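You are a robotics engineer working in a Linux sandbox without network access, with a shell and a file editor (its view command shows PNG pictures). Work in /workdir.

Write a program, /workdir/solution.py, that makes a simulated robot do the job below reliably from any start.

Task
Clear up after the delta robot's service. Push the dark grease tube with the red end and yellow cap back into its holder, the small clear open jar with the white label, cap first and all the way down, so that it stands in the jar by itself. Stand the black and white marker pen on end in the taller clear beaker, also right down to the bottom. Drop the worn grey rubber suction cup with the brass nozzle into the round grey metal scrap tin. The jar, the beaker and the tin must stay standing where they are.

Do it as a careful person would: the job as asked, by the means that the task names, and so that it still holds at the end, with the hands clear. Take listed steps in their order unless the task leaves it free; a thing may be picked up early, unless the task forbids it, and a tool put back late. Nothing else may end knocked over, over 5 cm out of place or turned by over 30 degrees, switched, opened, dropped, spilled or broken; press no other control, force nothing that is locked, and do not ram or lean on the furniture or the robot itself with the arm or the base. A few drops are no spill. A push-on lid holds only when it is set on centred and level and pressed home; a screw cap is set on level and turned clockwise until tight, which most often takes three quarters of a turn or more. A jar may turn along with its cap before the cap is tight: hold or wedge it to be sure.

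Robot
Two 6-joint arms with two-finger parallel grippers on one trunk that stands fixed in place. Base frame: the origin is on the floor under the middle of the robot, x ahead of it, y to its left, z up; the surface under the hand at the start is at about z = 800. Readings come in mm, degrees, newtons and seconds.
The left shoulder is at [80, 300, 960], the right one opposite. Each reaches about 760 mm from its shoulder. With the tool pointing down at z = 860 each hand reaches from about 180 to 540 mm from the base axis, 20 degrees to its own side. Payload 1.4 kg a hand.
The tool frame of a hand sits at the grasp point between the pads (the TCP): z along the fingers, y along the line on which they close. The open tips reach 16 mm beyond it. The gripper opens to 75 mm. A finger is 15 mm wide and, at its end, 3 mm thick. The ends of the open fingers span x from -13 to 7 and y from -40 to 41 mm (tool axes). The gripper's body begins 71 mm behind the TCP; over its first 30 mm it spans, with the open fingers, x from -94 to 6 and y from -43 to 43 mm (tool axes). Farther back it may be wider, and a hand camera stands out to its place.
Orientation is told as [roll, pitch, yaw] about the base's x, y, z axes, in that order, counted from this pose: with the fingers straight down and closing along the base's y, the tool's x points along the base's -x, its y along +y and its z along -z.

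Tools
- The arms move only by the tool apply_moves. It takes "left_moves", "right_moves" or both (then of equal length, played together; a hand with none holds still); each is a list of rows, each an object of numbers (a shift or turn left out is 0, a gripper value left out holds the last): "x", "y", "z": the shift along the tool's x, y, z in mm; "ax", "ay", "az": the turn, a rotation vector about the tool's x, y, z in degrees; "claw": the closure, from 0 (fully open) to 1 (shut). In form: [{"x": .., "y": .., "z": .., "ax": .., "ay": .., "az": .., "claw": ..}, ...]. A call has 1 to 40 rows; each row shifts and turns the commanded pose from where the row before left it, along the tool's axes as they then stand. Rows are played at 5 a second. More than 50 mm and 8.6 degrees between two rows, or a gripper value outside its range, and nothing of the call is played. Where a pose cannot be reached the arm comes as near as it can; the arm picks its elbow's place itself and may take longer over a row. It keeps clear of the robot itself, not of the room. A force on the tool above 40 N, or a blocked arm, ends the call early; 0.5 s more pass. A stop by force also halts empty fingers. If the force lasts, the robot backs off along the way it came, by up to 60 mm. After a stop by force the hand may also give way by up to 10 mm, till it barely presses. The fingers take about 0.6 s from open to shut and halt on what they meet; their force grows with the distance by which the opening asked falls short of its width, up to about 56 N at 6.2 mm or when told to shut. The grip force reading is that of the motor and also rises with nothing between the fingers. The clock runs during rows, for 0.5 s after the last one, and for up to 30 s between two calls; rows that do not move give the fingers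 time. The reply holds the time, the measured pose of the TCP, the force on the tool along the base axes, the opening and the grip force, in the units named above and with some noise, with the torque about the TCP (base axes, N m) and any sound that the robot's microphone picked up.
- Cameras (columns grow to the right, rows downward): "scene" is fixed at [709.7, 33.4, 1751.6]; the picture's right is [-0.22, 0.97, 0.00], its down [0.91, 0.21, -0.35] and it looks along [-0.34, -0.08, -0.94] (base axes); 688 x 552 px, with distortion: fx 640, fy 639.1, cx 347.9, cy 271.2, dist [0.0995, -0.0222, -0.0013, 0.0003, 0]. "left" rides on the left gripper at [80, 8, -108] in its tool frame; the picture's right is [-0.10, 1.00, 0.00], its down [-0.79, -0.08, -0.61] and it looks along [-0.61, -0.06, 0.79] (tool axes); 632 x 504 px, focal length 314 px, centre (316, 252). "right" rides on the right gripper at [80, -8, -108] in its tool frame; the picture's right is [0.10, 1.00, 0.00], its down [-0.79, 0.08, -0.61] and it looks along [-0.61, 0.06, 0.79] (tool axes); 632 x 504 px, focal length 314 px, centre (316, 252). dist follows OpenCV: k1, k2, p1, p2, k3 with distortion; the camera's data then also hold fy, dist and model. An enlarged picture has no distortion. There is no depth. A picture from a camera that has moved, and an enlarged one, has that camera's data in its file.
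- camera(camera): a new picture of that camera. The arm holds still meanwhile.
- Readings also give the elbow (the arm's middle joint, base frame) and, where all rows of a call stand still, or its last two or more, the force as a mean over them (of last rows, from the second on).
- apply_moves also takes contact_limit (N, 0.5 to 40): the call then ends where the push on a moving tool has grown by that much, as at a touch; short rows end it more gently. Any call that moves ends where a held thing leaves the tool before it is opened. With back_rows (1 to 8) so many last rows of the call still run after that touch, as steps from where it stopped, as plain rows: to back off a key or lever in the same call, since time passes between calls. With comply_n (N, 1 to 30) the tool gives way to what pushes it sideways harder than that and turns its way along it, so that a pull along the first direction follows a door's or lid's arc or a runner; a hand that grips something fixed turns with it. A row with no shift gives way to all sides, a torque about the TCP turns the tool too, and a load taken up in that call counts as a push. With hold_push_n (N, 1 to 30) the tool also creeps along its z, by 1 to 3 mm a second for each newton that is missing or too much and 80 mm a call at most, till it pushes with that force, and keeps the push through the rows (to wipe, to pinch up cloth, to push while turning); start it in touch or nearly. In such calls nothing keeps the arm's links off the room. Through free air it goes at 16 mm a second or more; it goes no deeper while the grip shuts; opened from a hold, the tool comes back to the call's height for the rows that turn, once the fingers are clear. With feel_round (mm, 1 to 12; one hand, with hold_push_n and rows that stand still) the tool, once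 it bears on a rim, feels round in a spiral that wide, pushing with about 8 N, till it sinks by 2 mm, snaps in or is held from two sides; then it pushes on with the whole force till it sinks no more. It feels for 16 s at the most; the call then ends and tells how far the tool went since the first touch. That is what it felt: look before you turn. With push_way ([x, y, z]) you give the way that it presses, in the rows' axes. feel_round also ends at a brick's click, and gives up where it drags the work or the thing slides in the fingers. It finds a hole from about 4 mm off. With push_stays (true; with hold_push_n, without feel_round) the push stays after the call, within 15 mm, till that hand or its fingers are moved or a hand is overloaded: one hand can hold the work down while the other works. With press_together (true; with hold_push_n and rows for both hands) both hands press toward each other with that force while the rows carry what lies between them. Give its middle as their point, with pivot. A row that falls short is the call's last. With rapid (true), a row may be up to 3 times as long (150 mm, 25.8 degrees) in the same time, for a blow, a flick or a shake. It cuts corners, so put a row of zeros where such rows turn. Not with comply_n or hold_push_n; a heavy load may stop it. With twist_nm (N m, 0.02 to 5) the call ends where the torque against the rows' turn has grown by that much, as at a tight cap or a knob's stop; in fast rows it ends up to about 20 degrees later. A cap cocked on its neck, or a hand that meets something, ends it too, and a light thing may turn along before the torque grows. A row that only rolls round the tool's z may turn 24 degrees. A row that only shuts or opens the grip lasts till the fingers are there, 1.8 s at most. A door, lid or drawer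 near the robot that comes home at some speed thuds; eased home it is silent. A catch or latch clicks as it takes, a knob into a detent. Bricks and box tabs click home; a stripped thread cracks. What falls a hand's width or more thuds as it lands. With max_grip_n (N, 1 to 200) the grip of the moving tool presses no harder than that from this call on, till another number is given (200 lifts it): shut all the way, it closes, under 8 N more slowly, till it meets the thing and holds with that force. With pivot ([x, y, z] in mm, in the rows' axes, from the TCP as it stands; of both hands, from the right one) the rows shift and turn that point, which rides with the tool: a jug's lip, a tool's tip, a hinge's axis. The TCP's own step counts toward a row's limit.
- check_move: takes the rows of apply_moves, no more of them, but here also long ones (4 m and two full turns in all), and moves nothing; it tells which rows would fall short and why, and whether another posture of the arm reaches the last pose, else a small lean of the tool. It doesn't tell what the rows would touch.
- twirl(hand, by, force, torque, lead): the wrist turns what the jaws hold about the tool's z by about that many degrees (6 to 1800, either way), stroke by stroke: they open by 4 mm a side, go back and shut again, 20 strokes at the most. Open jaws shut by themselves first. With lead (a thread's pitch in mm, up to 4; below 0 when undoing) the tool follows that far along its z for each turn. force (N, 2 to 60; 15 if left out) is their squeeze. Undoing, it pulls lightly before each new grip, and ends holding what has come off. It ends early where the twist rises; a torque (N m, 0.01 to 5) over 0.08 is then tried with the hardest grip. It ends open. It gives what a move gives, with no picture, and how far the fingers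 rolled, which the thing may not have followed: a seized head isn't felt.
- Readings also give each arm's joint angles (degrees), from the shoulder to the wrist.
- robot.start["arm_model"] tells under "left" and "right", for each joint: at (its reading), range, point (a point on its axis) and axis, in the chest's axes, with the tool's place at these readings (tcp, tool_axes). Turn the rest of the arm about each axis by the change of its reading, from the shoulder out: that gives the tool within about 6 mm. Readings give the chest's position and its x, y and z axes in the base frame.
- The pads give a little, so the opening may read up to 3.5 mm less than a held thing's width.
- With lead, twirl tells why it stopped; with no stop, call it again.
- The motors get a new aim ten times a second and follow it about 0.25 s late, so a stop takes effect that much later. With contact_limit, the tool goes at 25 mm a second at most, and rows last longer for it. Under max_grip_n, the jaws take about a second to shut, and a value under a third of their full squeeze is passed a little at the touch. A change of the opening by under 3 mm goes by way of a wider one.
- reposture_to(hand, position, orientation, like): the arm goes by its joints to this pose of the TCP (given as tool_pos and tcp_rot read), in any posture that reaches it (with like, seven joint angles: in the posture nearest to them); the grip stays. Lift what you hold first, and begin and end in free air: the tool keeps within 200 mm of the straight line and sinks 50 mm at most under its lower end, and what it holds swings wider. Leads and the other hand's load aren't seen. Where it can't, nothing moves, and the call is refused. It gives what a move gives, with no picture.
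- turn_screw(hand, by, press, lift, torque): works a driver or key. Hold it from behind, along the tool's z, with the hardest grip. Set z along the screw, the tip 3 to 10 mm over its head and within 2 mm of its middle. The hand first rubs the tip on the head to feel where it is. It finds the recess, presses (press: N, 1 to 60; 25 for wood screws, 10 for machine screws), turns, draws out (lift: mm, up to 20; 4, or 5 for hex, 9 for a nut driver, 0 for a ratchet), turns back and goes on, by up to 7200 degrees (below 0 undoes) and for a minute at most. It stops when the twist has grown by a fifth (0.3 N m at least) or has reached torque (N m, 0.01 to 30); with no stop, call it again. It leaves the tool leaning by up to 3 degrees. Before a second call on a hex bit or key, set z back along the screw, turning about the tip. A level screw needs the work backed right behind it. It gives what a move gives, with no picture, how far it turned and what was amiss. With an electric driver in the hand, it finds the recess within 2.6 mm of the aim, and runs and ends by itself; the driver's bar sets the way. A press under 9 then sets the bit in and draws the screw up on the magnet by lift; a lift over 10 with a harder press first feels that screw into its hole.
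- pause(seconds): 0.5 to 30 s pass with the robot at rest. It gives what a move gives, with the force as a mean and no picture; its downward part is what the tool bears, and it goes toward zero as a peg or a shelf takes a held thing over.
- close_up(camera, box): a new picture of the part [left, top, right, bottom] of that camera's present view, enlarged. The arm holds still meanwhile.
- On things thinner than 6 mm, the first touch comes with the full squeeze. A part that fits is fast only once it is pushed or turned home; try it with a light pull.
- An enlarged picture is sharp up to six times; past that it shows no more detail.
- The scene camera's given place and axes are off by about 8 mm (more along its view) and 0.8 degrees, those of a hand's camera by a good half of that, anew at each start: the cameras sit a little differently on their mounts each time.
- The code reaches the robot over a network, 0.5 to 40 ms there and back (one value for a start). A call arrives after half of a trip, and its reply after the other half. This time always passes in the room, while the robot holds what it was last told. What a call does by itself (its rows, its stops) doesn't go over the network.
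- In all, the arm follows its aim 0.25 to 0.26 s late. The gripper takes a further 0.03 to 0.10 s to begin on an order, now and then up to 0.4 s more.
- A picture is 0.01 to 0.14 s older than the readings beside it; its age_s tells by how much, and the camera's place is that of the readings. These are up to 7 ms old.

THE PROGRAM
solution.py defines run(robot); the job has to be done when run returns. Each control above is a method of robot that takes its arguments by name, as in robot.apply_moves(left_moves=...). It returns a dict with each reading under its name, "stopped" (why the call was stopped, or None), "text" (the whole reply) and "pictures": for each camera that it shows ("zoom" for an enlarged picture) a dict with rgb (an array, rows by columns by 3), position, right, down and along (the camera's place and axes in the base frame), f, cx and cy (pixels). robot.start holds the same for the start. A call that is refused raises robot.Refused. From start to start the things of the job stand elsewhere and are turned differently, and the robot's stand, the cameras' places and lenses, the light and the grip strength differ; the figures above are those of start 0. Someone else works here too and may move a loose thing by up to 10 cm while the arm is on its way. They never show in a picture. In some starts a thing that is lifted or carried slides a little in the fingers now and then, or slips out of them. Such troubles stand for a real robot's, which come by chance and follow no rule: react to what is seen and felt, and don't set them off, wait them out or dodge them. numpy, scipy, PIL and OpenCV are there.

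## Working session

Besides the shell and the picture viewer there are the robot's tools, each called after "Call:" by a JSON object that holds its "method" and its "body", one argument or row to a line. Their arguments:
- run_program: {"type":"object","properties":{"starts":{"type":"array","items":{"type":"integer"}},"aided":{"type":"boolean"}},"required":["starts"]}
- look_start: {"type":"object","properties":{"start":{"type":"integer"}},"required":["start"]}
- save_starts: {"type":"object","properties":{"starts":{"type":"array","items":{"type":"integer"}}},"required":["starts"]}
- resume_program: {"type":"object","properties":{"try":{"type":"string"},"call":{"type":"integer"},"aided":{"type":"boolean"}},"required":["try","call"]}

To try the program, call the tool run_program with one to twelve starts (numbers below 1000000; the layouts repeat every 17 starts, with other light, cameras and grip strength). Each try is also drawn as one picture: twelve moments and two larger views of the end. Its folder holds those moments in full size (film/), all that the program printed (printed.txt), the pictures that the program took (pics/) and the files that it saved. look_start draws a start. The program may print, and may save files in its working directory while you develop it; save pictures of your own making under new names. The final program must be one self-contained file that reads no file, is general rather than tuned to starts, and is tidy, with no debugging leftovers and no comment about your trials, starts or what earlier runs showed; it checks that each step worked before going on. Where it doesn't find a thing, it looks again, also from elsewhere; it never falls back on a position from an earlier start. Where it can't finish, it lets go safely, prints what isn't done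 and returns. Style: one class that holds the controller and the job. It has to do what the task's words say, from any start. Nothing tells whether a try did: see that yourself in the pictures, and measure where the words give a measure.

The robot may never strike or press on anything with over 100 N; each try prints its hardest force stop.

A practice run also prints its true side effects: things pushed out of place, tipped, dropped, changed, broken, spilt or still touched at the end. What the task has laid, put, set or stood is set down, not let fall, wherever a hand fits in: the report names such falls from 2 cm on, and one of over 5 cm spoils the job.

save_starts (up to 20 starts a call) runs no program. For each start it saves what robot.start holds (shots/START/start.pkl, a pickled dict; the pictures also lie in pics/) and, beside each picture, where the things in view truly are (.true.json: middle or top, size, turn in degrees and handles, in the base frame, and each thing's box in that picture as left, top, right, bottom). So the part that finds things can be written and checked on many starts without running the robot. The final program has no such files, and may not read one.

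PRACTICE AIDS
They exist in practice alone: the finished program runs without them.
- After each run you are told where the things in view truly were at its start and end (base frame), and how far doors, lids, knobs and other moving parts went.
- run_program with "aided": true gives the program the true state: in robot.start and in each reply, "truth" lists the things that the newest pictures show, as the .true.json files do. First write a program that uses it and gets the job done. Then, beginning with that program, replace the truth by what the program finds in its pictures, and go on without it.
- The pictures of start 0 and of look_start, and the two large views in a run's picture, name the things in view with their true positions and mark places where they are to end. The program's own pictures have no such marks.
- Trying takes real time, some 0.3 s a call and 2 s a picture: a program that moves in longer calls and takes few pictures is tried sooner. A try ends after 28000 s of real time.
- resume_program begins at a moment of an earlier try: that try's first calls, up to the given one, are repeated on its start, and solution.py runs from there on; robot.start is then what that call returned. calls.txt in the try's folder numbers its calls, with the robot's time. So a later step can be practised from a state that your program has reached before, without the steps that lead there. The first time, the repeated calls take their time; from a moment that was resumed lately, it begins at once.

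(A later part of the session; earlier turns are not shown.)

Call:
{"method": "run_program", "body": {
  "starts": [7,15,16,25,17,18,19,20,21,22],
  "aided": true
}}

```text
start 7: the program ran to its end; ended at 175 s after 153 calls; force stops 0; side effects: none; picture: runs/012_start7/film.png
truly, at the start (base frame, mm): grease tube middle [420.0, 250.0, 875.0], turned -90.0 degrees; nut jar middle [480.0, 120.0, 834.0], turned -90.0 degrees; worn suction cup middle [519.0, -153.0, 823.0], turned 87.0 degrees; scrap tin middle [592.0, 58.0, 830.0], turned 105.0 degrees; marker pen middle [370.0, -20.0, 809.0], turned -90.0 degrees; water beaker middle [609.0, -103.0, 850.0], turned 22.0 degrees; out key middle [530.0, -335.0, 867.0], slid to -0.0 (shut 0.0, open 4.0); down key middle [538.0, -242.0, 867.0], slid to -0.0 (shut 0.0, open 4.0); jog-left key middle [574.0, -292.0, 867.0], slid to -0.0 (shut 0.0, open 4.0); home key middle [538.0, -430.0, 867.0], slid to -0.0 (shut 0.0, open 4.0); jog-right key middle [574.0, -378.0, 867.0], slid to -0.0 (shut 0.0, open 4.0); up key middle [608.0, -242.0, 867.0], slid to -0.0 (shut 0.0, open 4.0); in key middle [616.0, -335.0, 867.0], slid to -0.0 (shut 0.0, open 4.0); cycle stop key middle [538.0, -485.0, 867.0], slid to -0.0 (shut 0.0, open 4.0); turn key middle [602.0, -430.0, 867.0], slid to -0.0 (shut 0.0, open 4.0); start key middle [602.0, -485.0, 867.0], slid to -0.0 (shut 0.0, open 4.0)
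truly, at the end (base frame, mm): grease tube middle [481.0, 120.0, 879.0], turned -20.0 degrees; nut jar middle [480.0, 120.0, 834.0], turned -90.0 degrees; worn suction cup middle [604.0, 62.0, 838.0], turned 175.0 degrees; scrap tin middle [592.0, 58.0, 830.0], turned 105.0 degrees; marker pen middle [615.0, -103.0, 871.0], turned 26.0 degrees; water beaker middle [609.0, -103.0, 850.0], turned 22.0 degrees; out key middle [530.0, -335.0, 867.0], slid to -0.0 (shut 0.0, open 4.0); down key middle [538.0, -242.0, 867.0], slid to -0.0 (shut 0.0, open 4.0); jog-left key middle [574.0, -292.0, 867.0], slid to -0.0 (shut 0.0, open 4.0); home key middle [538.0, -430.0, 867.0], slid to -0.0 (shut 0.0, open 4.0); jog-right key middle [574.0, -378.0, 867.0], slid to -0.0 (shut 0.0, open 4.0); cycle stop key middle [538.0, -485.0, 867.0], slid to -0.0 (shut 0.0, open 4.0); up key middle [608.0, -242.0, 867.0], slid to -0.0 (shut 0.0, open 4.0); in key middle [616.0, -335.0, 867.0], slid to -0.0 (shut 0.0, open 4.0); spray bottle trigger middle [514.0, 566.0, 1025.0], turned to -0.0 degrees (shut 0.0, open 20.0); turn key middle [602.0, -430.0, 867.0], slid to -0.0 (shut 0.0, open 4.0)
truly, parts that move: out key slides from 0 (shut) to 4 (open) mm: -0 at the start, -0 to -0 on the way, -0 at the end; down key slides from 0 (shut) to 4 (open) mm: -0 at the start, -0 to -0 on the way, -0 at the end; jog-left key slides from 0 (shut) to 4 (open) mm: -0 at the start, -0 to -0 on the way, -0 at the end; home key slides from 0 (shut) to 4 (open) mm: -0 at the start, -0 to -0 on the way, -0 at the end; jog-right key slides from 0 (shut) to 4 (open) mm: -0 at the start, -0 to -0 on the way, -0 at the end; up key slides from 0 (shut) to 4 (open) mm: -0 at the start, -0 to -0 on the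 way, -0 at the end; in key slides from 0 (shut) to 4 (open) mm: -0 at the start, -0 to -0 on the way, -0 at the end; cycle stop key slides from 0 (shut) to 4 (open) mm: -0 at the start, -0 to -0 on the way, -0 at the end
calls 154 cpu 29

start 15: the program ran to its end; ended at 301 s after 250 calls; force stops 0; side effects: none; picture: runs/012_start15/film.png
truly, at the start (base frame, mm): grease tube middle [420.0, 250.0, 875.0], turned -90.0 degrees; nut jar middle [480.0, 120.0, 834.0], turned -90.0 degrees; worn suction cup middle [546.0, -134.0, 823.0], turned -4.0 degrees; scrap tin middle [699.0, -31.0, 830.0], turned 68.0 degrees; marker pen middle [370.0, -20.0, 809.0], turned -90.0 degrees; water beaker middle [480.0, 4.0, 850.0], turned 67.0 degrees; out key middle [530.0, -335.0, 867.0], slid to -0.0 (shut 0.0, open 4.0); down key middle [538.0, -242.0, 867.0], slid to -0.0 (shut 0.0, open 4.0); jog-left key middle [574.0, -292.0, 867.0], slid to -0.0 (shut 0.0, open 4.0); home key middle [538.0, -430.0, 867.0], slid to -0.0 (shut 0.0, open 4.0); jog-right key middle [574.0, -378.0, 867.0], slid to -0.0 (shut 0.0, open 4.0); up key middle [608.0, -242.0, 867.0], slid to -0.0 (shut 0.0, open 4.0); in key middle [616.0, -335.0, 867.0], slid to -0.0 (shut 0.0, open 4.0); cycle stop key middle [538.0, -485.0, 867.0], slid to -0.0 (shut 0.0, open 4.0); turn key middle [602.0, -430.0, 867.0], slid to -0.0 (shut 0.0, open 4.0); start key middle [602.0, -485.0, 867.0], slid to -0.0 (shut 0.0, open 4.0)
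truly, at the end (base frame, mm): grease tube middle [481.0, 119.0, 879.0], turned -20.0 degrees; nut jar middle [480.0, 120.0, 834.0], turned -90.0 degrees; worn suction cup middle [710.0, -25.0, 838.0], turned 29.0 degrees; scrap tin middle [699.0, -31.0, 830.0], turned 68.0 degrees; marker pen middle [480.0, 6.0, 871.0], turned 35.0 degrees; water beaker middle [480.0, 4.0, 850.0], turned 67.0 degrees; out key middle [530.0, -335.0, 867.0], slid to -0.0 (shut 0.0, open 4.0); down key middle [538.0, -242.0, 867.0], slid to -0.0 (shut 0.0, open 4.0); jog-left key middle [574.0, -292.0, 867.0], slid to -0.0 (shut 0.0, open 4.0); home key middle [538.0, -430.0, 867.0], slid to -0.0 (shut 0.0, open 4.0); jog-right key middle [574.0, -378.0, 867.0], slid to -0.0 (shut 0.0, open 4.0); cycle stop key middle [538.0, -485.0, 867.0], slid to -0.0 (shut 0.0, open 4.0); up key middle [608.0, -242.0, 867.0], slid to -0.0 (shut 0.0, open 4.0); spray bottle trigger middle [514.0, 566.0, 1025.0], turned to -0.0 degrees (shut 0.0, open 20.0); in key middle [616.0, -335.0, 867.0], slid to -0.0 (shut 0.0, open 4.0); sample tile middle [590.0, 235.0, 809.0], turned -89.0 degrees
truly, parts that move: out key slides from 0 (shut) to 4 (open) mm: -0 at the start, -0 to -0 on the way, -0 at the end; down key slides from 0 (shut) to 4 (open) mm: -0 at the start, -0 to -0 on the way, -0 at the end; jog-left key slides from 0 (shut) to 4 (open) mm: -0 at the start, -0 to -0 on the way, -0 at the end; home key slides from 0 (shut) to 4 (open) mm: -0 at the start, -0 to -0 on the way, -0 at the end; jog-right key slides from 0 (shut) to 4 (open) mm: -0 at the start, -0 to -0 on the way, -0 at the end; up key slides from 0 (shut) to 4 (open) mm: -0 at the start, -0 to -0 on the way, -0 at the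 end; in key slides from 0 (shut) to 4 (open) mm: -0 at the start, -0 to -0 on the way, -0 at the end; cycle stop key slides from 0 (shut) to 4 (open) mm: -0 at the start, -0 to -0 on the way, -0 at the end
156 TROUBLE the cup is not to be seen
178 TROUBLE the cup is not to be seen
201 TROUBLE the cup is not to be seen
223 TROUBLE the cup is not to be seen
244 TROUBLE the cup is not to be seen
250 Not done: the cup is not in the tin: the cup is not to be seen.
calls 251 cpu 94

start 16: the program ran to its end; ended at 243 s after 201 calls; force stops 0; side effects: none; picture: runs/012_start16/film.png
truly, at the start (base frame, mm): grease tube middle [420.0, 200.0, 875.0], turned -90.0 degrees; nut jar middle [480.0, 70.0, 834.0], turned -90.0 degrees; worn suction cup middle [515.0, -201.0, 823.0], turned 109.0 degrees; scrap tin middle [713.0, -83.0, 830.0], turned 61.0 degrees; marker pen middle [370.0, -70.0, 809.0], turned -90.0 degrees; water beaker middle [519.0, -67.0, 850.0], turned 26.0 degrees; down key middle [538.0, -292.0, 867.0], slid to -0.0 (shut 0.0, open 4.0); out key middle [530.0, -385.0, 867.0], slid to -0.0 (shut 0.0, open 4.0); jog-left key middle [574.0, -342.0, 867.0], slid to -0.0 (shut 0.0, open 4.0); up key middle [608.0, -292.0, 867.0], slid to -0.0 (shut 0.0, open 4.0); red reject tray middle [590.0, 350.0, 815.0], turned -93.0 degrees; jog-right key middle [574.0, -428.0, 867.0], slid to -0.0 (shut 0.0, open 4.0); home key middle [538.0, -480.0, 867.0], slid to -0.0 (shut 0.0, open 4.0); in key middle [616.0, -385.0, 867.0], slid to -0.0 (shut 0.0, open 4.0); sample tile middle [590.0, 185.0, 809.0], turned -89.0 degrees; blue tile tray middle [590.0, 185.0, 815.0], turned -88.0 degrees
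truly, at the end (base frame, mm): grease tube middle [484.0, 68.0, 879.0], turned -30.0 degrees; nut jar middle [480.0, 70.0, 834.0], turned -90.0 degrees; worn suction cup middle [515.0, -201.0, 823.0], turned 109.0 degrees; scrap tin middle [713.0, -83.0, 830.0], turned 61.0 degrees; marker pen middle [524.0, -61.0, 871.0], turned 25.0 degrees; water beaker middle [517.0, -67.0, 850.0], turned 28.0 degrees; down key middle [538.0, -292.0, 867.0], slid to -0.0 (shut 0.0, open 4.0); out key middle [530.0, -385.0, 867.0], slid to -0.0 (shut 0.0, open 4.0); spray bottle trigger middle [514.0, 516.0, 1025.0], turned to -0.0 degrees (shut 0.0, open 20.0); jog-left key middle [574.0, -342.0, 867.0], slid to -0.0 (shut 0.0, open 4.0); home key middle [538.0, -480.0, 867.0], slid to -0.0 (shut 0.0, open 4.0); up key middle [608.0, -292.0, 867.0], slid to -0.0 (shut 0.0, open 4.0); jog-right key middle [574.0, -428.0, 867.0], slid to -0.0 (shut 0.0, open 4.0); spray bottle middle [550.0, 510.0, 935.0], turned -10.0 degrees; red reject tray middle [590.0, 350.0, 815.0], turned -93.0 degrees; in key middle [616.0, -385.0, 867.0], slid to -0.0 (shut 0.0, open 4.0)
truly, parts that move: down key slides from 0 (shut) to 4 (open) mm: -0 at the start, -0 to -0 on the way, -0 at the end; out key slides from 0 (shut) to 4 (open) mm: -0 at the start, -0 to -0 on the way, -0 at the end; jog-left key slides from 0 (shut) to 4 (open) mm: -0 at the start, -0 to -0 on the way, -0 at the end; up key slides from 0 (shut) to 4 (open) mm: -0 at the start, -0 to -0 on the way, -0 at the end; jog-right key slides from 0 (shut) to 4 (open) mm: -0 at the start, -0 to -0 on the way, -0 at the end; home key slides from 0 (shut) to 4 (open) mm: -0 at the start, -0 to -0 on the way, -0 at the end; in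 key slides from 0 (shut) to 4 (open) mm: -0 at the start, -0 to -0 on the way, -0 at the end; turn key slides from 0 (shut) to 4 (open) mm: -0 at the start, -0 to -0 on the way, -0 at the end
119 TROUBLE the cup is no longer where it was
133 TROUBLE the cup is no longer where it was
149 TROUBLE the cup is no longer where it was
165 TROUBLE the cup is no longer where it was
179 TROUBLE the cup is no longer where it was
193 TROUBLE the cup is no longer where it was
201 Not done: the cup is not in the tin: the cup is no longer where it was.
calls 202 cpu 40

start 25: the program ran to its end; ended at 165 s after 151 calls; force stops 0; side effects: none; picture: runs/012_start25/film.png
truly, at the start (base frame, mm): grease tube middle [420.0, 250.0, 875.0], turned -90.0 degrees; nut jar middle [480.0, 120.0, 834.0], turned -90.0 degrees; worn suction cup middle [478.0, -81.0, 823.0], turned 115.0 degrees; scrap tin middle [579.0, 2.0, 830.0], turned -174.0 degrees; marker pen middle [370.0, -20.0, 809.0], turned -90.0 degrees; water beaker middle [577.0, -124.0, 850.0], turned -123.0 degrees; out key middle [530.0, -335.0, 867.0], slid to -0.0 (shut 0.0, open 4.0); down key middle [538.0, -242.0, 867.0], slid to -0.0 (shut 0.0, open 4.0); jog-left key middle [574.0, -292.0, 867.0], slid to -0.0 (shut 0.0, open 4.0); home key middle [538.0, -430.0, 867.0], slid to -0.0 (shut 0.0, open 4.0); up key middle [608.0, -242.0, 867.0], slid to -0.0 (shut 0.0, open 4.0); in key middle [616.0, -335.0, 867.0], slid to -0.0 (shut 0.0, open 4.0); cycle stop key middle [538.0, -485.0, 867.0], slid to -0.0 (shut 0.0, open 4.0); turn key middle [602.0, -430.0, 867.0], slid to -0.0 (shut 0.0, open 4.0); start key middle [602.0, -485.0, 867.0], slid to -0.0 (shut 0.0, open 4.0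); sample tile middle [590.0, 235.0, 809.0], turned -89.0 degrees
truly, at the end (base frame, mm): grease tube middle [483.0, 118.0, 879.0], turned -20.0 degrees; nut jar middle [480.0, 120.0, 834.0], turned -90.0 degrees; worn suction cup middle [591.0, 8.0, 838.0], turned 142.0 degrees; scrap tin middle [580.0, 3.0, 830.0], turned -174.0 degrees; marker pen middle [580.0, -124.0, 871.0], turned 15.0 degrees; water beaker middle [577.0, -124.0, 850.0], turned -123.0 degrees; out key middle [530.0, -335.0, 867.0], slid to -0.0 (shut 0.0, open 4.0); down key middle [538.0, -242.0, 867.0], slid to -0.0 (shut 0.0, open 4.0); jog-left key middle [574.0, -292.0, 867.0], slid to -0.0 (shut 0.0, open 4.0); home key middle [538.0, -430.0, 867.0], slid to -0.0 (shut 0.0, open 4.0); jog-right key middle [574.0, -378.0, 867.0], slid to -0.0 (shut 0.0, open 4.0); cycle stop key middle [538.0, -485.0, 867.0], slid to -0.0 (shut 0.0, open 4.0); up key middle [608.0, -242.0, 867.0], slid to -0.0 (shut 0.0, open 4.0); spray bottle trigger middle [514.0, 566.0, 1025.0], turned to -0.0 degrees (shut 0.0, open 20.0); sample tile middle [590.0, 235.0, 809.0], turned -89.0 degrees; blue tile tray middle [590.0, 235.0, 815.0], turned -88.0 degrees
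truly, parts that move: out key slides from 0 (shut) to 4 (open) mm: -0 at the start, -0 to -0 on the way, -0 at the end; down key slides from 0 (shut) to 4 (open) mm: -0 at the start, -0 to -0 on the way, -0 at the end; jog-left key slides from 0 (shut) to 4 (open) mm: -0 at the start, -0 to -0 on the way, -0 at the end; home key slides from 0 (shut) to 4 (open) mm: -0 at the start, -0 to -0 on the way, -0 at the end; up key slides from 0 (shut) to 4 (open) mm: -0 at the start, -0 to -0 on the way, -0 at the end; in key slides from 0 (shut) to 4 (open) mm: -0 at the start, -0 to -0 on the way, -0 at the end; cycle stop key slides from 0 (shut) to 4 (open) mm: -0 at the start, -0 to -0 on the way, -0 at the end; turn key slides from 0 (shut) to 4 (open) mm: -0 at the start, -0 to -0 on the way, -0 at the end
calls 152 cpu 28

start 17: the program ran to its end; ended at 170 s after 159 calls; force stops 0; side effects: none; picture: runs/012_start17/film.png
truly, at the start (base frame, mm): grease tube middle [420.0, 150.0, 875.0], turned -90.0 degrees; nut jar middle [480.0, 20.0, 834.0], turned -90.0 degrees; worn suction cup middle [551.0, -209.0, 823.0], turned 54.0 degrees; scrap tin middle [653.0, -75.0, 830.0], turned -160.0 degrees; marker pen middle [370.0, -120.0, 809.0], turned -90.0 degrees; water beaker middle [506.0, -97.0, 850.0], turned 136.0 degrees; down key middle [538.0, -342.0, 867.0], slid to -0.0 (shut 0.0, open 4.0); out key middle [530.0, -435.0, 867.0], slid to -0.0 (shut 0.0, open 4.0); jog-left key middle [574.0, -392.0, 867.0], slid to -0.0 (shut 0.0, open 4.0); red reject tray middle [590.0, 300.0, 815.0], turned -93.0 degrees; up key middle [608.0, -342.0, 867.0], slid to -0.0 (shut 0.0, open 4.0); spray bottle middle [550.0, 460.0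, 935.0], turned -10.0 degrees; jog-right key middle [574.0, -478.0, 867.0], slid to -0.0 (shut 0.0, open 4.0); in key middle [616.0, -435.0, 867.0], slid to -0.0 (shut 0.0, open 4.0); sample tile middle [590.0, 135.0, 809.0], turned -89.0 degrees; blue tile tray middle [590.0, 135.0, 815.0], turned -88.0 degrees
truly, at the end (base frame, mm): grease tube middle [483.0, 17.0, 879.0], turned -30.0 degrees; nut jar middle [480.0, 20.0, 834.0], turned -90.0 degrees; worn suction cup middle [670.0, -73.0, 834.0], turned 98.0 degrees; scrap tin middle [653.0, -75.0, 830.0], turned -160.0 degrees; marker pen middle [510.0, -95.0, 871.0], turned 16.0 degrees; water beaker middle [506.0, -97.0, 850.0], turned 136.0 degrees; spray bottle trigger middle [514.0, 466.0, 1025.0], turned to -0.0 degrees (shut 0.0, open 20.0); down key middle [538.0, -342.0, 867.0], slid to -0.0 (shut 0.0, open 4.0); out key middle [530.0, -435.0, 867.0], slid to -0.0 (shut 0.0, open 4.0); jog-left key middle [574.0, -392.0, 867.0], slid to -0.0 (shut 0.0, open 4.0); spray bottle middle [550.0, 460.0, 935.0], turned -10.0 degrees; up key middle [608.0, -342.0, 867.0], slid to -0.0 (shut 0.0, open 4.0); red reject tray middle [590.0, 300.0, 815.0], turned -93.0 degrees; jog-right key middle [574.0, -478.0, 867.0], slid to -0.0 (shut 0.0, open 4.0); home key middle [538.0, -530.0, 867.0], slid to -0.0 (shut 0.0, open 4.0); in key middle [616.0, -435.0, 867.0], slid to -0.0 (shut 0.0, open 4.0)
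truly, parts that move: down key slides from 0 (shut) to 4 (open) mm: -0 at the start, -0 to -0 on the way, -0 at the end; out key slides from 0 (shut) to 4 (open) mm: -0 at the start, -0 to -0 on the way, -0 at the end; jog-left key slides from 0 (shut) to 4 (open) mm: -0 at the start, -0 to -0 on the way, -0 at the end; up key slides from 0 (shut) to 4 (open) mm: -0 at the start, -0 to -0 on the way, -0 at the end; jog-right key slides from 0 (shut) to 4 (open) mm: -0 at the start, -0 to -0 on the way, -0 at the end; in key slides from 0 (shut) to 4 (open) mm: -0 at the start, -0 to -0 on the way, -0 at the end; turn key slides from 0 (shut) to 4 (open) mm: -0 at the start, -0 to -0 on the way, -0 at the end; home key slides from 0 (shut) to 4 (open) mm: -0 at the start, -0 to -0 on the way, -0 at the end
65 TROUBLE neither hand can get at the tube
66 TROUBLE neither hand can get at the tube
67 TROUBLE neither hand can get at the tube
68 TROUBLE neither hand can get at the tube
69 TROUBLE neither hand can get at the tube
154 Not done: the tube is not in the jar: neither hand can get at the tube.
calls 160 cpu 33

start 18: the program ran to its end; ended at 239 s after 220 calls; force stops 0; side effects: none; picture: runs/012_start18/film.png
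truly, at the start (base frame, mm): grease tube middle [420.0, 200.0, 875.0], turned -90.0 degrees; nut jar middle [480.0, 70.0, 834.0], turned -90.0 degrees; worn suction cup middle [473.0, -233.0, 823.0], turned 51.0 degrees; scrap tin middle [719.0, -103.0, 830.0], turned -131.0 degrees; marker pen middle [370.0, -70.0, 809.0], turned -90.0 degrees; water beaker middle [569.0, -111.0, 850.0], turned -166.0 degrees; down key middle [538.0, -292.0, 867.0], slid to -0.0 (shut 0.0, open 4.0); out key middle [530.0, -385.0, 867.0], slid to -0.0 (shut 0.0, open 4.0); jog-left key middle [574.0, -342.0, 867.0], slid to -0.0 (shut 0.0, open 4.0); up key middle [608.0, -292.0, 867.0], slid to -0.0 (shut 0.0, open 4.0); red reject tray middle [590.0, 350.0, 815.0], turned -93.0 degrees; jog-right key middle [574.0, -428.0, 867.0], slid to -0.0 (shut 0.0, open 4.0); home key middle [538.0, -480.0, 867.0], slid to -0.0 (shut 0.0, open 4.0); in key middle [616.0, -385.0, 867.0], slid to -0.0 (shut 0.0, open 4.0); sample tile middle [590.0, 185.0, 809.0], turned -89.0 degrees; blue tile tray middle [590.0, 185.0, 815.0], turned -88.0 degrees
truly, at the end (base frame, mm): grease tube middle [472.0, 76.0, 869.0], turned -31.0 degrees; nut jar middle [519.0, 56.0, 834.0], turned -95.0 degrees; worn suction cup middle [734.0, -93.0, 838.0], turned 128.0 degrees; scrap tin middle [719.0, -103.0, 830.0], turned -131.0 degrees; marker pen middle [569.0, -112.0, 871.0], turned 24.0 degrees; water beaker middle [569.0, -111.0, 850.0], turned -166.0 degrees; down key middle [538.0, -292.0, 867.0], slid to -0.0 (shut 0.0, open 4.0); out key middle [530.0, -385.0, 867.0], slid to -0.0 (shut 0.0, open 4.0); spray bottle trigger middle [514.0, 516.0, 1025.0], turned to -0.0 degrees (shut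 0.0, open 20.0); jog-left key middle [574.0, -342.0, 867.0], slid to -0.0 (shut 0.0, open 4.0); home key middle [538.0, -480.0, 867.0], slid to -0.0 (shut 0.0, open 4.0); jog-right key middle [574.0, -428.0, 867.0], slid to -0.0 (shut 0.0, open 4.0); up key middle [608.0, -292.0, 867.0], slid to -0.0 (shut 0.0, open 4.0); spray bottle middle [550.0, 510.0, 935.0], turned -10.0 degrees; red reject tray middle [590.0, 350.0, 815.0], turned -93.0 degrees; in key middle [616.0, -385.0, 867.0], slid to -0.0 (shut 0.0, open 4.0)
truly, parts that move: down key slides from 0 (shut) to 4 (open) mm: -0 at the start, -0 to -0 on the way, -0 at the end; out key slides from 0 (shut) to 4 (open) mm: -0 at the start, -0 to -0 on the way, -0 at the end; jog-left key slides from 0 (shut) to 4 (open) mm: -0 at the start, -0 to -0 on the way, -0 at the end; up key slides from 0 (shut) to 4 (open) mm: -0 at the start, -0 to -0 on the way, -0 at the end; jog-right key slides from 0 (shut) to 4 (open) mm: -0 at the start, -0 to -0 on the way, -0 at the end; home key slides from 0 (shut) to 4 (open) mm: -0 at the start, -0 to -0 on the way, -0 at the end; in key slides from 0 (shut) to 4 (open) mm: -0 at the start, -0 to -0 on the way, -0 at the end; turn key slides from 0 (shut) to 4 (open) mm: -0 at the start, -0 to -0 on the way, -0 at the end
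57 TROUBLE the left arm did not get where it should: it fell short
60 TROUBLE the left arm did not get where it should: left hand out of reach, approached as far as the arm can
76 TROUBLE the jar is no longer where it was
91 TROUBLE the jar is no longer where it was
127 TROUBLE neither hand can get at the tube
216 Not done: the tube is not in the jar: neither hand can get at the tube.
calls 221 cpu 42

start 19: the program ran to its end; ended at 168 s after 151 calls; force stops 0; side effects: none; picture: runs/012_start19/film.png
truly, at the start (base frame, mm): grease tube middle [420.0, 200.0, 875.0], turned -90.0 degrees; nut jar middle [480.0, 70.0, 834.0], turned -90.0 degrees; worn suction cup middle [562.0, -187.0, 823.0], turned 107.0 degrees; scrap tin middle [630.0, 42.0, 830.0], turned 1.0 degrees; marker pen middle [370.0, -70.0, 809.0], turned -90.0 degrees; water beaker middle [473.0, -95.0, 850.0], turned 72.0 degrees; down key middle [538.0, -292.0, 867.0], slid to -0.0 (shut 0.0, open 4.0); red reject tray middle [590.0, 350.0, 815.0], turned -93.0 degrees; up key middle [608.0, -292.0, 867.0], slid to -0.0 (shut 0.0, open 4.0); jog-right key middle [574.0, -428.0, 867.0], slid to -0.0 (shut 0.0, open 4.0); home key middle [538.0, -480.0, 867.0], slid to -0.0 (shut 0.0, open 4.0); in key middle [616.0, -385.0, 867.0], slid to -0.0 (shut 0.0, open 4.0); sample tile middle [590.0, 185.0, 809.0], turned -89.0 degrees; blue tile tray middle [590.0, 185.0, 815.0], turned -88.0 degrees; spray bottle middle [550.0, 510.0, 935.0], turned -10.0 degrees; turn key middle [602.0, -480.0, 867.0], slid to -0.0 (shut 0.0, open 4.0)
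truly, at the end (base frame, mm): grease tube middle [482.0, 68.0, 879.0], turned -31.0 degrees; nut jar middle [480.0, 70.0, 834.0], turned -90.0 degrees; worn suction cup middle [634.0, 53.0, 838.0], turned -166.0 degrees; scrap tin middle [630.0, 42.0, 830.0], turned 1.0 degrees; marker pen middle [476.0, -93.0, 871.0], turned 32.0 degrees; water beaker middle [473.0, -95.0, 850.0], turned 72.0 degrees; down key middle [538.0, -292.0, 867.0], slid to -0.0 (shut 0.0, open 4.0); out key middle [530.0, -385.0, 867.0], slid to -0.0 (shut 0.0, open 4.0); spray bottle trigger middle [514.0, 516.0, 1025.0], turned to -0.0 degrees (shut 0.0, open 20.0); jog-left key middle [574.0, -342.0, 867.0], slid to -0.0 (shut 0.0, open 4.0); home key middle [538.0, -480.0, 867.0], slid to -0.0 (shut 0.0, open 4.0); jog-right key middle [574.0, -428.0, 867.0], slid to -0.0 (shut 0.0, open 4.0); up key middle [608.0, -292.0, 867.0], slid to -0.0 (shut 0.0, open 4.0); spray bottle middle [550.0, 510.0, 935.0], turned -10.0 degrees; red reject tray middle [590.0, 350.0, 815.0], turned -93.0 degrees; sample tile middle [590.0, 185.0, 809.0], turned -89.0 degrees
truly, parts that move: down key slides from 0 (shut) to 4 (open) mm: -0 at the start, -0 to -0 on the way, -0 at the end; up key slides from 0 (shut) to 4 (open) mm: -0 at the start, -0 to -0 on the way, -0 at the end; jog-right key slides from 0 (shut) to 4 (open) mm: -0 at the start, -0 to -0 on the way, -0 at the end; home key slides from 0 (shut) to 4 (open) mm: -0 at the start, -0 to -0 on the way, -0 at the end; in key slides from 0 (shut) to 4 (open) mm: -0 at the start, -0 to -0 on the way, -0 at the end; turn key slides from 0 (shut) to 4 (open) mm: -0 at the start, -0 to -0 on the way, -0 at the end; cycle stop key slides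 from 0 (shut) to 4 (open) mm: -0 at the start, -0 to -0 on the way, -0 at the end; start key slides from 0 (shut) to 4 (open) mm: -0 at the start, -0 to -0 on the way, -0 at the end
calls 152 cpu 26

start 20: the program ran to its end; ended at 181 s after 160 calls; force stops 0; side effects: none; picture: runs/012_start20/film.png
truly, at the start (base frame, mm): grease tube middle [420.0, 200.0, 875.0], turned -90.0 degrees; nut jar middle [480.0, 70.0, 834.0], turned -90.0 degrees; worn suction cup middle [579.0, -135.0, 823.0], turned -68.0 degrees; scrap tin middle [683.0, -10.0, 830.0], turned -148.0 degrees; marker pen middle [370.0, -70.0, 809.0], turned -90.0 degrees; water beaker middle [476.0, -103.0, 850.0], turned 61.0 degrees; down key middle [538.0, -292.0, 867.0], slid to -0.0 (shut 0.0, open 4.0); up key middle [608.0, -292.0, 867.0], slid to -0.0 (shut 0.0, open 4.0); red reject tray middle [590.0, 350.0, 815.0], turned -93.0 degrees; jog-right key middle [574.0, -428.0, 867.0], slid to -0.0 (shut 0.0, open 4.0); home key middle [538.0, -480.0, 867.0], slid to -0.0 (shut 0.0, open 4.0); in key middle [616.0, -385.0, 867.0], slid to -0.0 (shut 0.0, open 4.0); sample tile middle [590.0, 185.0, 809.0], turned -89.0 degrees; blue tile tray middle [590.0, 185.0, 815.0], turned -88.0 degrees; spray bottle middle [550.0, 510.0, 935.0], turned -10.0 degrees; turn key middle [602.0, -480.0, 867.0], slid to -0.0 (shut 0.0, open 4.0)
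truly, at the end (base frame, mm): grease tube middle [480.0, 67.0, 879.0], turned -30.0 degrees; nut jar middle [480.0, 70.0, 834.0], turned -90.0 degrees; worn suction cup middle [689.0, -12.0, 848.0], turned -123.0 degrees; scrap tin middle [683.0, -10.0, 830.0], turned -148.0 degrees; marker pen middle [479.0, -102.0, 871.0], turned 23.0 degrees; water beaker middle [476.0, -103.0, 850.0], turned 61.0 degrees; down key middle [538.0, -292.0, 867.0], slid to -0.0 (shut 0.0, open 4.0); out key middle [530.0, -385.0, 867.0], slid to -0.0 (shut 0.0, open 4.0); spray bottle trigger middle [514.0, 516.0, 1025.0], turned to -0.0 degrees (shut 0.0, open 20.0); jog-left key middle [574.0, -342.0, 867.0], slid to -0.0 (shut 0.0, open 4.0); home key middle [538.0, -480.0, 867.0], slid to -0.0 (shut 0.0, open 4.0); jog-right key middle [574.0, -428.0, 867.0], slid to -0.0 (shut 0.0, open 4.0); up key middle [608.0, -292.0, 867.0], slid to -0.0 (shut 0.0, open 4.0); spray bottle middle [550.0, 510.0, 935.0], turned -10.0 degrees; in key middle [616.0, -385.0, 867.0], slid to -0.0 (shut 0.0, open 4.0); red reject tray middle [590.0, 350.0, 815.0], turned -93.0 degrees
truly, parts that move: down key slides from 0 (shut) to 4 (open) mm: -0 at the start, -0 to -0 on the way, -0 at the end; up key slides from 0 (shut) to 4 (open) mm: -0 at the start, -0 to -0 on the way, -0 at the end; jog-right key slides from 0 (shut) to 4 (open) mm: -0 at the start, -0 to -0 on the way, -0 at the end; home key slides from 0 (shut) to 4 (open) mm: -0 at the start, -0 to -0 on the way, -0 at the end; in key slides from 0 (shut) to 4 (open) mm: -0 at the start, -0 to -0 on the way, -0 at the end; turn key slides from 0 (shut) to 4 (open) mm: -0 at the start, -0 to -0 on the way, -0 at the end; cycle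 stop key slides from 0 (shut) to 4 (open) mm: -0 at the start, -0 to -0 on the way, -0 at the end; start key slides from 0 (shut) to 4 (open) mm: -0 at the start, -0 to -0 on the way, -0 at the end
calls 161 cpu 26

start 21: the program ran to its end; ended at 168 s after 144 calls; force stops 0; side effects: none; picture: runs/012_start21/film.png
truly, at the start (base frame, mm): grease tube middle [420.0, 200.0, 875.0], turned -90.0 degrees; nut jar middle [480.0, 70.0, 834.0], turned -90.0 degrees; worn suction cup middle [526.0, -177.0, 823.0], turned 81.0 degrees; scrap tin middle [641.0, -113.0, 830.0], turned -102.0 degrees; marker pen middle [370.0, -70.0, 809.0], turned -90.0 degrees; water beaker middle [473.0, -85.0, 850.0], turned -157.0 degrees; down key middle [538.0, -292.0, 867.0], slid to -0.0 (shut 0.0, open 4.0); out key middle [530.0, -385.0, 867.0], slid to -0.0 (shut 0.0, open 4.0); jog-left key middle [574.0, -342.0, 867.0], slid to -0.0 (shut 0.0, open 4.0); up key middle [608.0, -292.0, 867.0], slid to -0.0 (shut 0.0, open 4.0); red reject tray middle [590.0, 350.0, 815.0], turned -93.0 degrees; jog-right key middle [574.0, -428.0, 867.0], slid to -0.0 (shut 0.0, open 4.0); home key middle [538.0, -480.0, 867.0], slid to -0.0 (shut 0.0, open 4.0); in key middle [616.0, -385.0, 867.0], slid to -0.0 (shut 0.0, open 4.0); sample tile middle [590.0, 185.0, 809.0], turned -89.0 degrees; blue tile tray middle [590.0, 185.0, 815.0], turned -88.0 degrees
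truly, at the end (base frame, mm): grease tube middle [484.0, 66.0, 879.0], turned -29.0 degrees; nut jar middle [480.0, 70.0, 834.0], turned -90.0 degrees; worn suction cup middle [650.0, -104.0, 838.0], turned 72.0 degrees; scrap tin middle [641.0, -113.0, 830.0], turned -102.0 degrees; marker pen middle [476.0, -85.0, 871.0], turned 171.0 degrees; water beaker middle [473.0, -85.0, 850.0], turned -157.0 degrees; down key middle [538.0, -292.0, 867.0], slid to -0.0 (shut 0.0, open 4.0); out key middle [530.0, -385.0, 867.0], slid to -0.0 (shut 0.0, open 4.0); spray bottle trigger middle [514.0, 516.0, 1025.0], turned to -0.0 degrees (shut 0.0, open 20.0); jog-left key middle [574.0, -342.0, 867.0], slid to -0.0 (shut 0.0, open 4.0); home key middle [538.0, -480.0, 867.0], slid to -0.0 (shut 0.0, open 4.0); up key middle [608.0, -292.0, 867.0], slid to -0.0 (shut 0.0, open 4.0); jog-right key middle [574.0, -428.0, 867.0], slid to -0.0 (shut 0.0, open 4.0); spray bottle middle [550.0, 510.0, 935.0], turned -10.0 degrees; red reject tray middle [590.0, 350.0, 815.0], turned -93.0 degrees; in key middle [616.0, -385.0, 867.0], slid to -0.0 (shut 0.0, open 4.0)
truly, parts that move: down key slides from 0 (shut) to 4 (open) mm: -0 at the start, -0 to -0 on the way, -0 at the end; out key slides from 0 (shut) to 4 (open) mm: -0 at the start, -0 to -0 on the way, -0 at the end; jog-left key slides from 0 (shut) to 4 (open) mm: -0 at the start, -0 to -0 on the way, -0 at the end; up key slides from 0 (shut) to 4 (open) mm: -0 at the start, -0 to -0 on the way, -0 at the end; jog-right key slides from 0 (shut) to 4 (open) mm: -0 at the start, -0 to -0 on the way, -0 at the end; home key slides from 0 (shut) to 4 (open) mm: -0 at the start, -0 to -0 on the way, -0 at the end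; in key slides from 0 (shut) to 4 (open) mm: -0 at the start, -0 to -0 on the way, -0 at the end; turn key slides from 0 (shut) to 4 (open) mm: -0 at the start, -0 to -0 on the way, -0 at the end
59 TROUBLE the pen is no longer where it was
calls 145 cpu 27

start 22: the program ran to its end; ended at 143 s after 128 calls; force stops 0; side effects: none; picture: runs/012_start22/film.png
truly, at the start (base frame, mm): grease tube middle [420.0, 200.0, 875.0], turned -90.0 degrees; nut jar middle [480.0, 70.0, 834.0], turned -90.0 degrees; worn suction cup middle [568.0, -163.0, 823.0], turned -99.0 degrees; scrap tin middle [728.0, -80.0, 830.0], turned 142.0 degrees; marker pen middle [370.0, -70.0, 809.0], turned -90.0 degrees; water beaker middle [595.0, -22.0, 850.0], turned -52.0 degrees; down key middle [538.0, -292.0, 867.0], slid to -0.0 (shut 0.0, open 4.0); out key middle [530.0, -385.0, 867.0], slid to -0.0 (shut 0.0, open 4.0); jog-left key middle [574.0, -342.0, 867.0], slid to -0.0 (shut 0.0, open 4.0); red reject tray middle [590.0, 350.0, 815.0], turned -93.0 degrees; up key middle [608.0, -292.0, 867.0], slid to -0.0 (shut 0.0, open 4.0); jog-right key middle [574.0, -428.0, 867.0], slid to -0.0 (shut 0.0, open 4.0); home key middle [538.0, -480.0, 867.0], slid to -0.0 (shut 0.0, open 4.0); in key middle [616.0, -385.0, 867.0], slid to -0.0 (shut 0.0, open 4.0); sample tile middle [590.0, 185.0, 809.0], turned -89.0 degrees; blue tile tray middle [590.0, 185.0, 815.0], turned -88.0 degrees
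truly, at the end (base frame, mm): grease tube middle [485.0, 67.0, 879.0], turned -30.0 degrees; nut jar middle [480.0, 70.0, 834.0], turned -90.0 degrees; worn suction cup middle [744.0, -84.0, 837.0], turned -91.0 degrees; scrap tin middle [728.0, -80.0, 830.0], turned 142.0 degrees; marker pen middle [542.0, -24.0, 809.0], turned -48.0 degrees; water beaker middle [595.0, -22.0, 850.0], turned -52.0 degrees; down key middle [538.0, -292.0, 867.0], slid to -0.0 (shut 0.0, open 4.0); out key middle [530.0, -385.0, 867.0], slid to -0.0 (shut 0.0, open 4.0); spray bottle trigger middle [514.0, 516.0, 1025.0], turned to -0.0 degrees (shut 0.0, open 20.0); jog-left key middle [574.0, -342.0, 867.0], slid to -0.0 (shut 0.0, open 4.0); home key middle [538.0, -480.0, 867.0], slid to -0.0 (shut 0.0, open 4.0); up key middle [608.0, -292.0, 867.0], slid to -0.0 (shut 0.0, open 4.0); jog-right key middle [574.0, -428.0, 867.0], slid to -0.0 (shut 0.0, open 4.0); spray bottle middle [550.0, 510.0, 935.0], turned -10.0 degrees; red reject tray middle [590.0, 350.0, 815.0], turned -93.0 degrees; in key middle [616.0, -385.0, 867.0], slid to -0.0 (shut 0.0, open 4.0)
truly, parts that move: down key slides from 0 (shut) to 4 (open) mm: -0 at the start, -0 to -0 on the way, -0 at the end; out key slides from 0 (shut) to 4 (open) mm: -0 at the start, -0 to -0 on the way, -0 at the end; jog-left key slides from 0 (shut) to 4 (open) mm: -0 at the start, -0 to -0 on the way, -0 at the end; up key slides from 0 (shut) to 4 (open) mm: -0 at the start, -0 to -0 on the way, -0 at the end; jog-right key slides from 0 (shut) to 4 (open) mm: -0 at the start, -0 to -0 on the way, -0 at the end; home key slides from 0 (shut) to 4 (open) mm: -0 at the start, -0 to -0 on the way, -0 at the end; in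 key slides from 0 (shut) to 4 (open) mm: -0 at the start, -0 to -0 on the way, -0 at the end; turn key slides from 0 (shut) to 4 (open) mm: -0 at the start, -0 to -0 on the way, -0 at the end
76 TROUBLE the right arm did not get where it should: stopped in row 25 (right hand): the held thing left the tool; the commanded pose is now the measured one
80 TROUBLE neither hand can get at the pen
81 TROUBLE neither hand can get at the pen
82 TROUBLE neither hand can get at the pen
83 TROUBLE neither hand can get at the pen
84 TROUBLE neither hand can get at the pen
126 Not done: the pen is not in the beaker: neither hand can get at the pen.
calls 129 cpu 23
```

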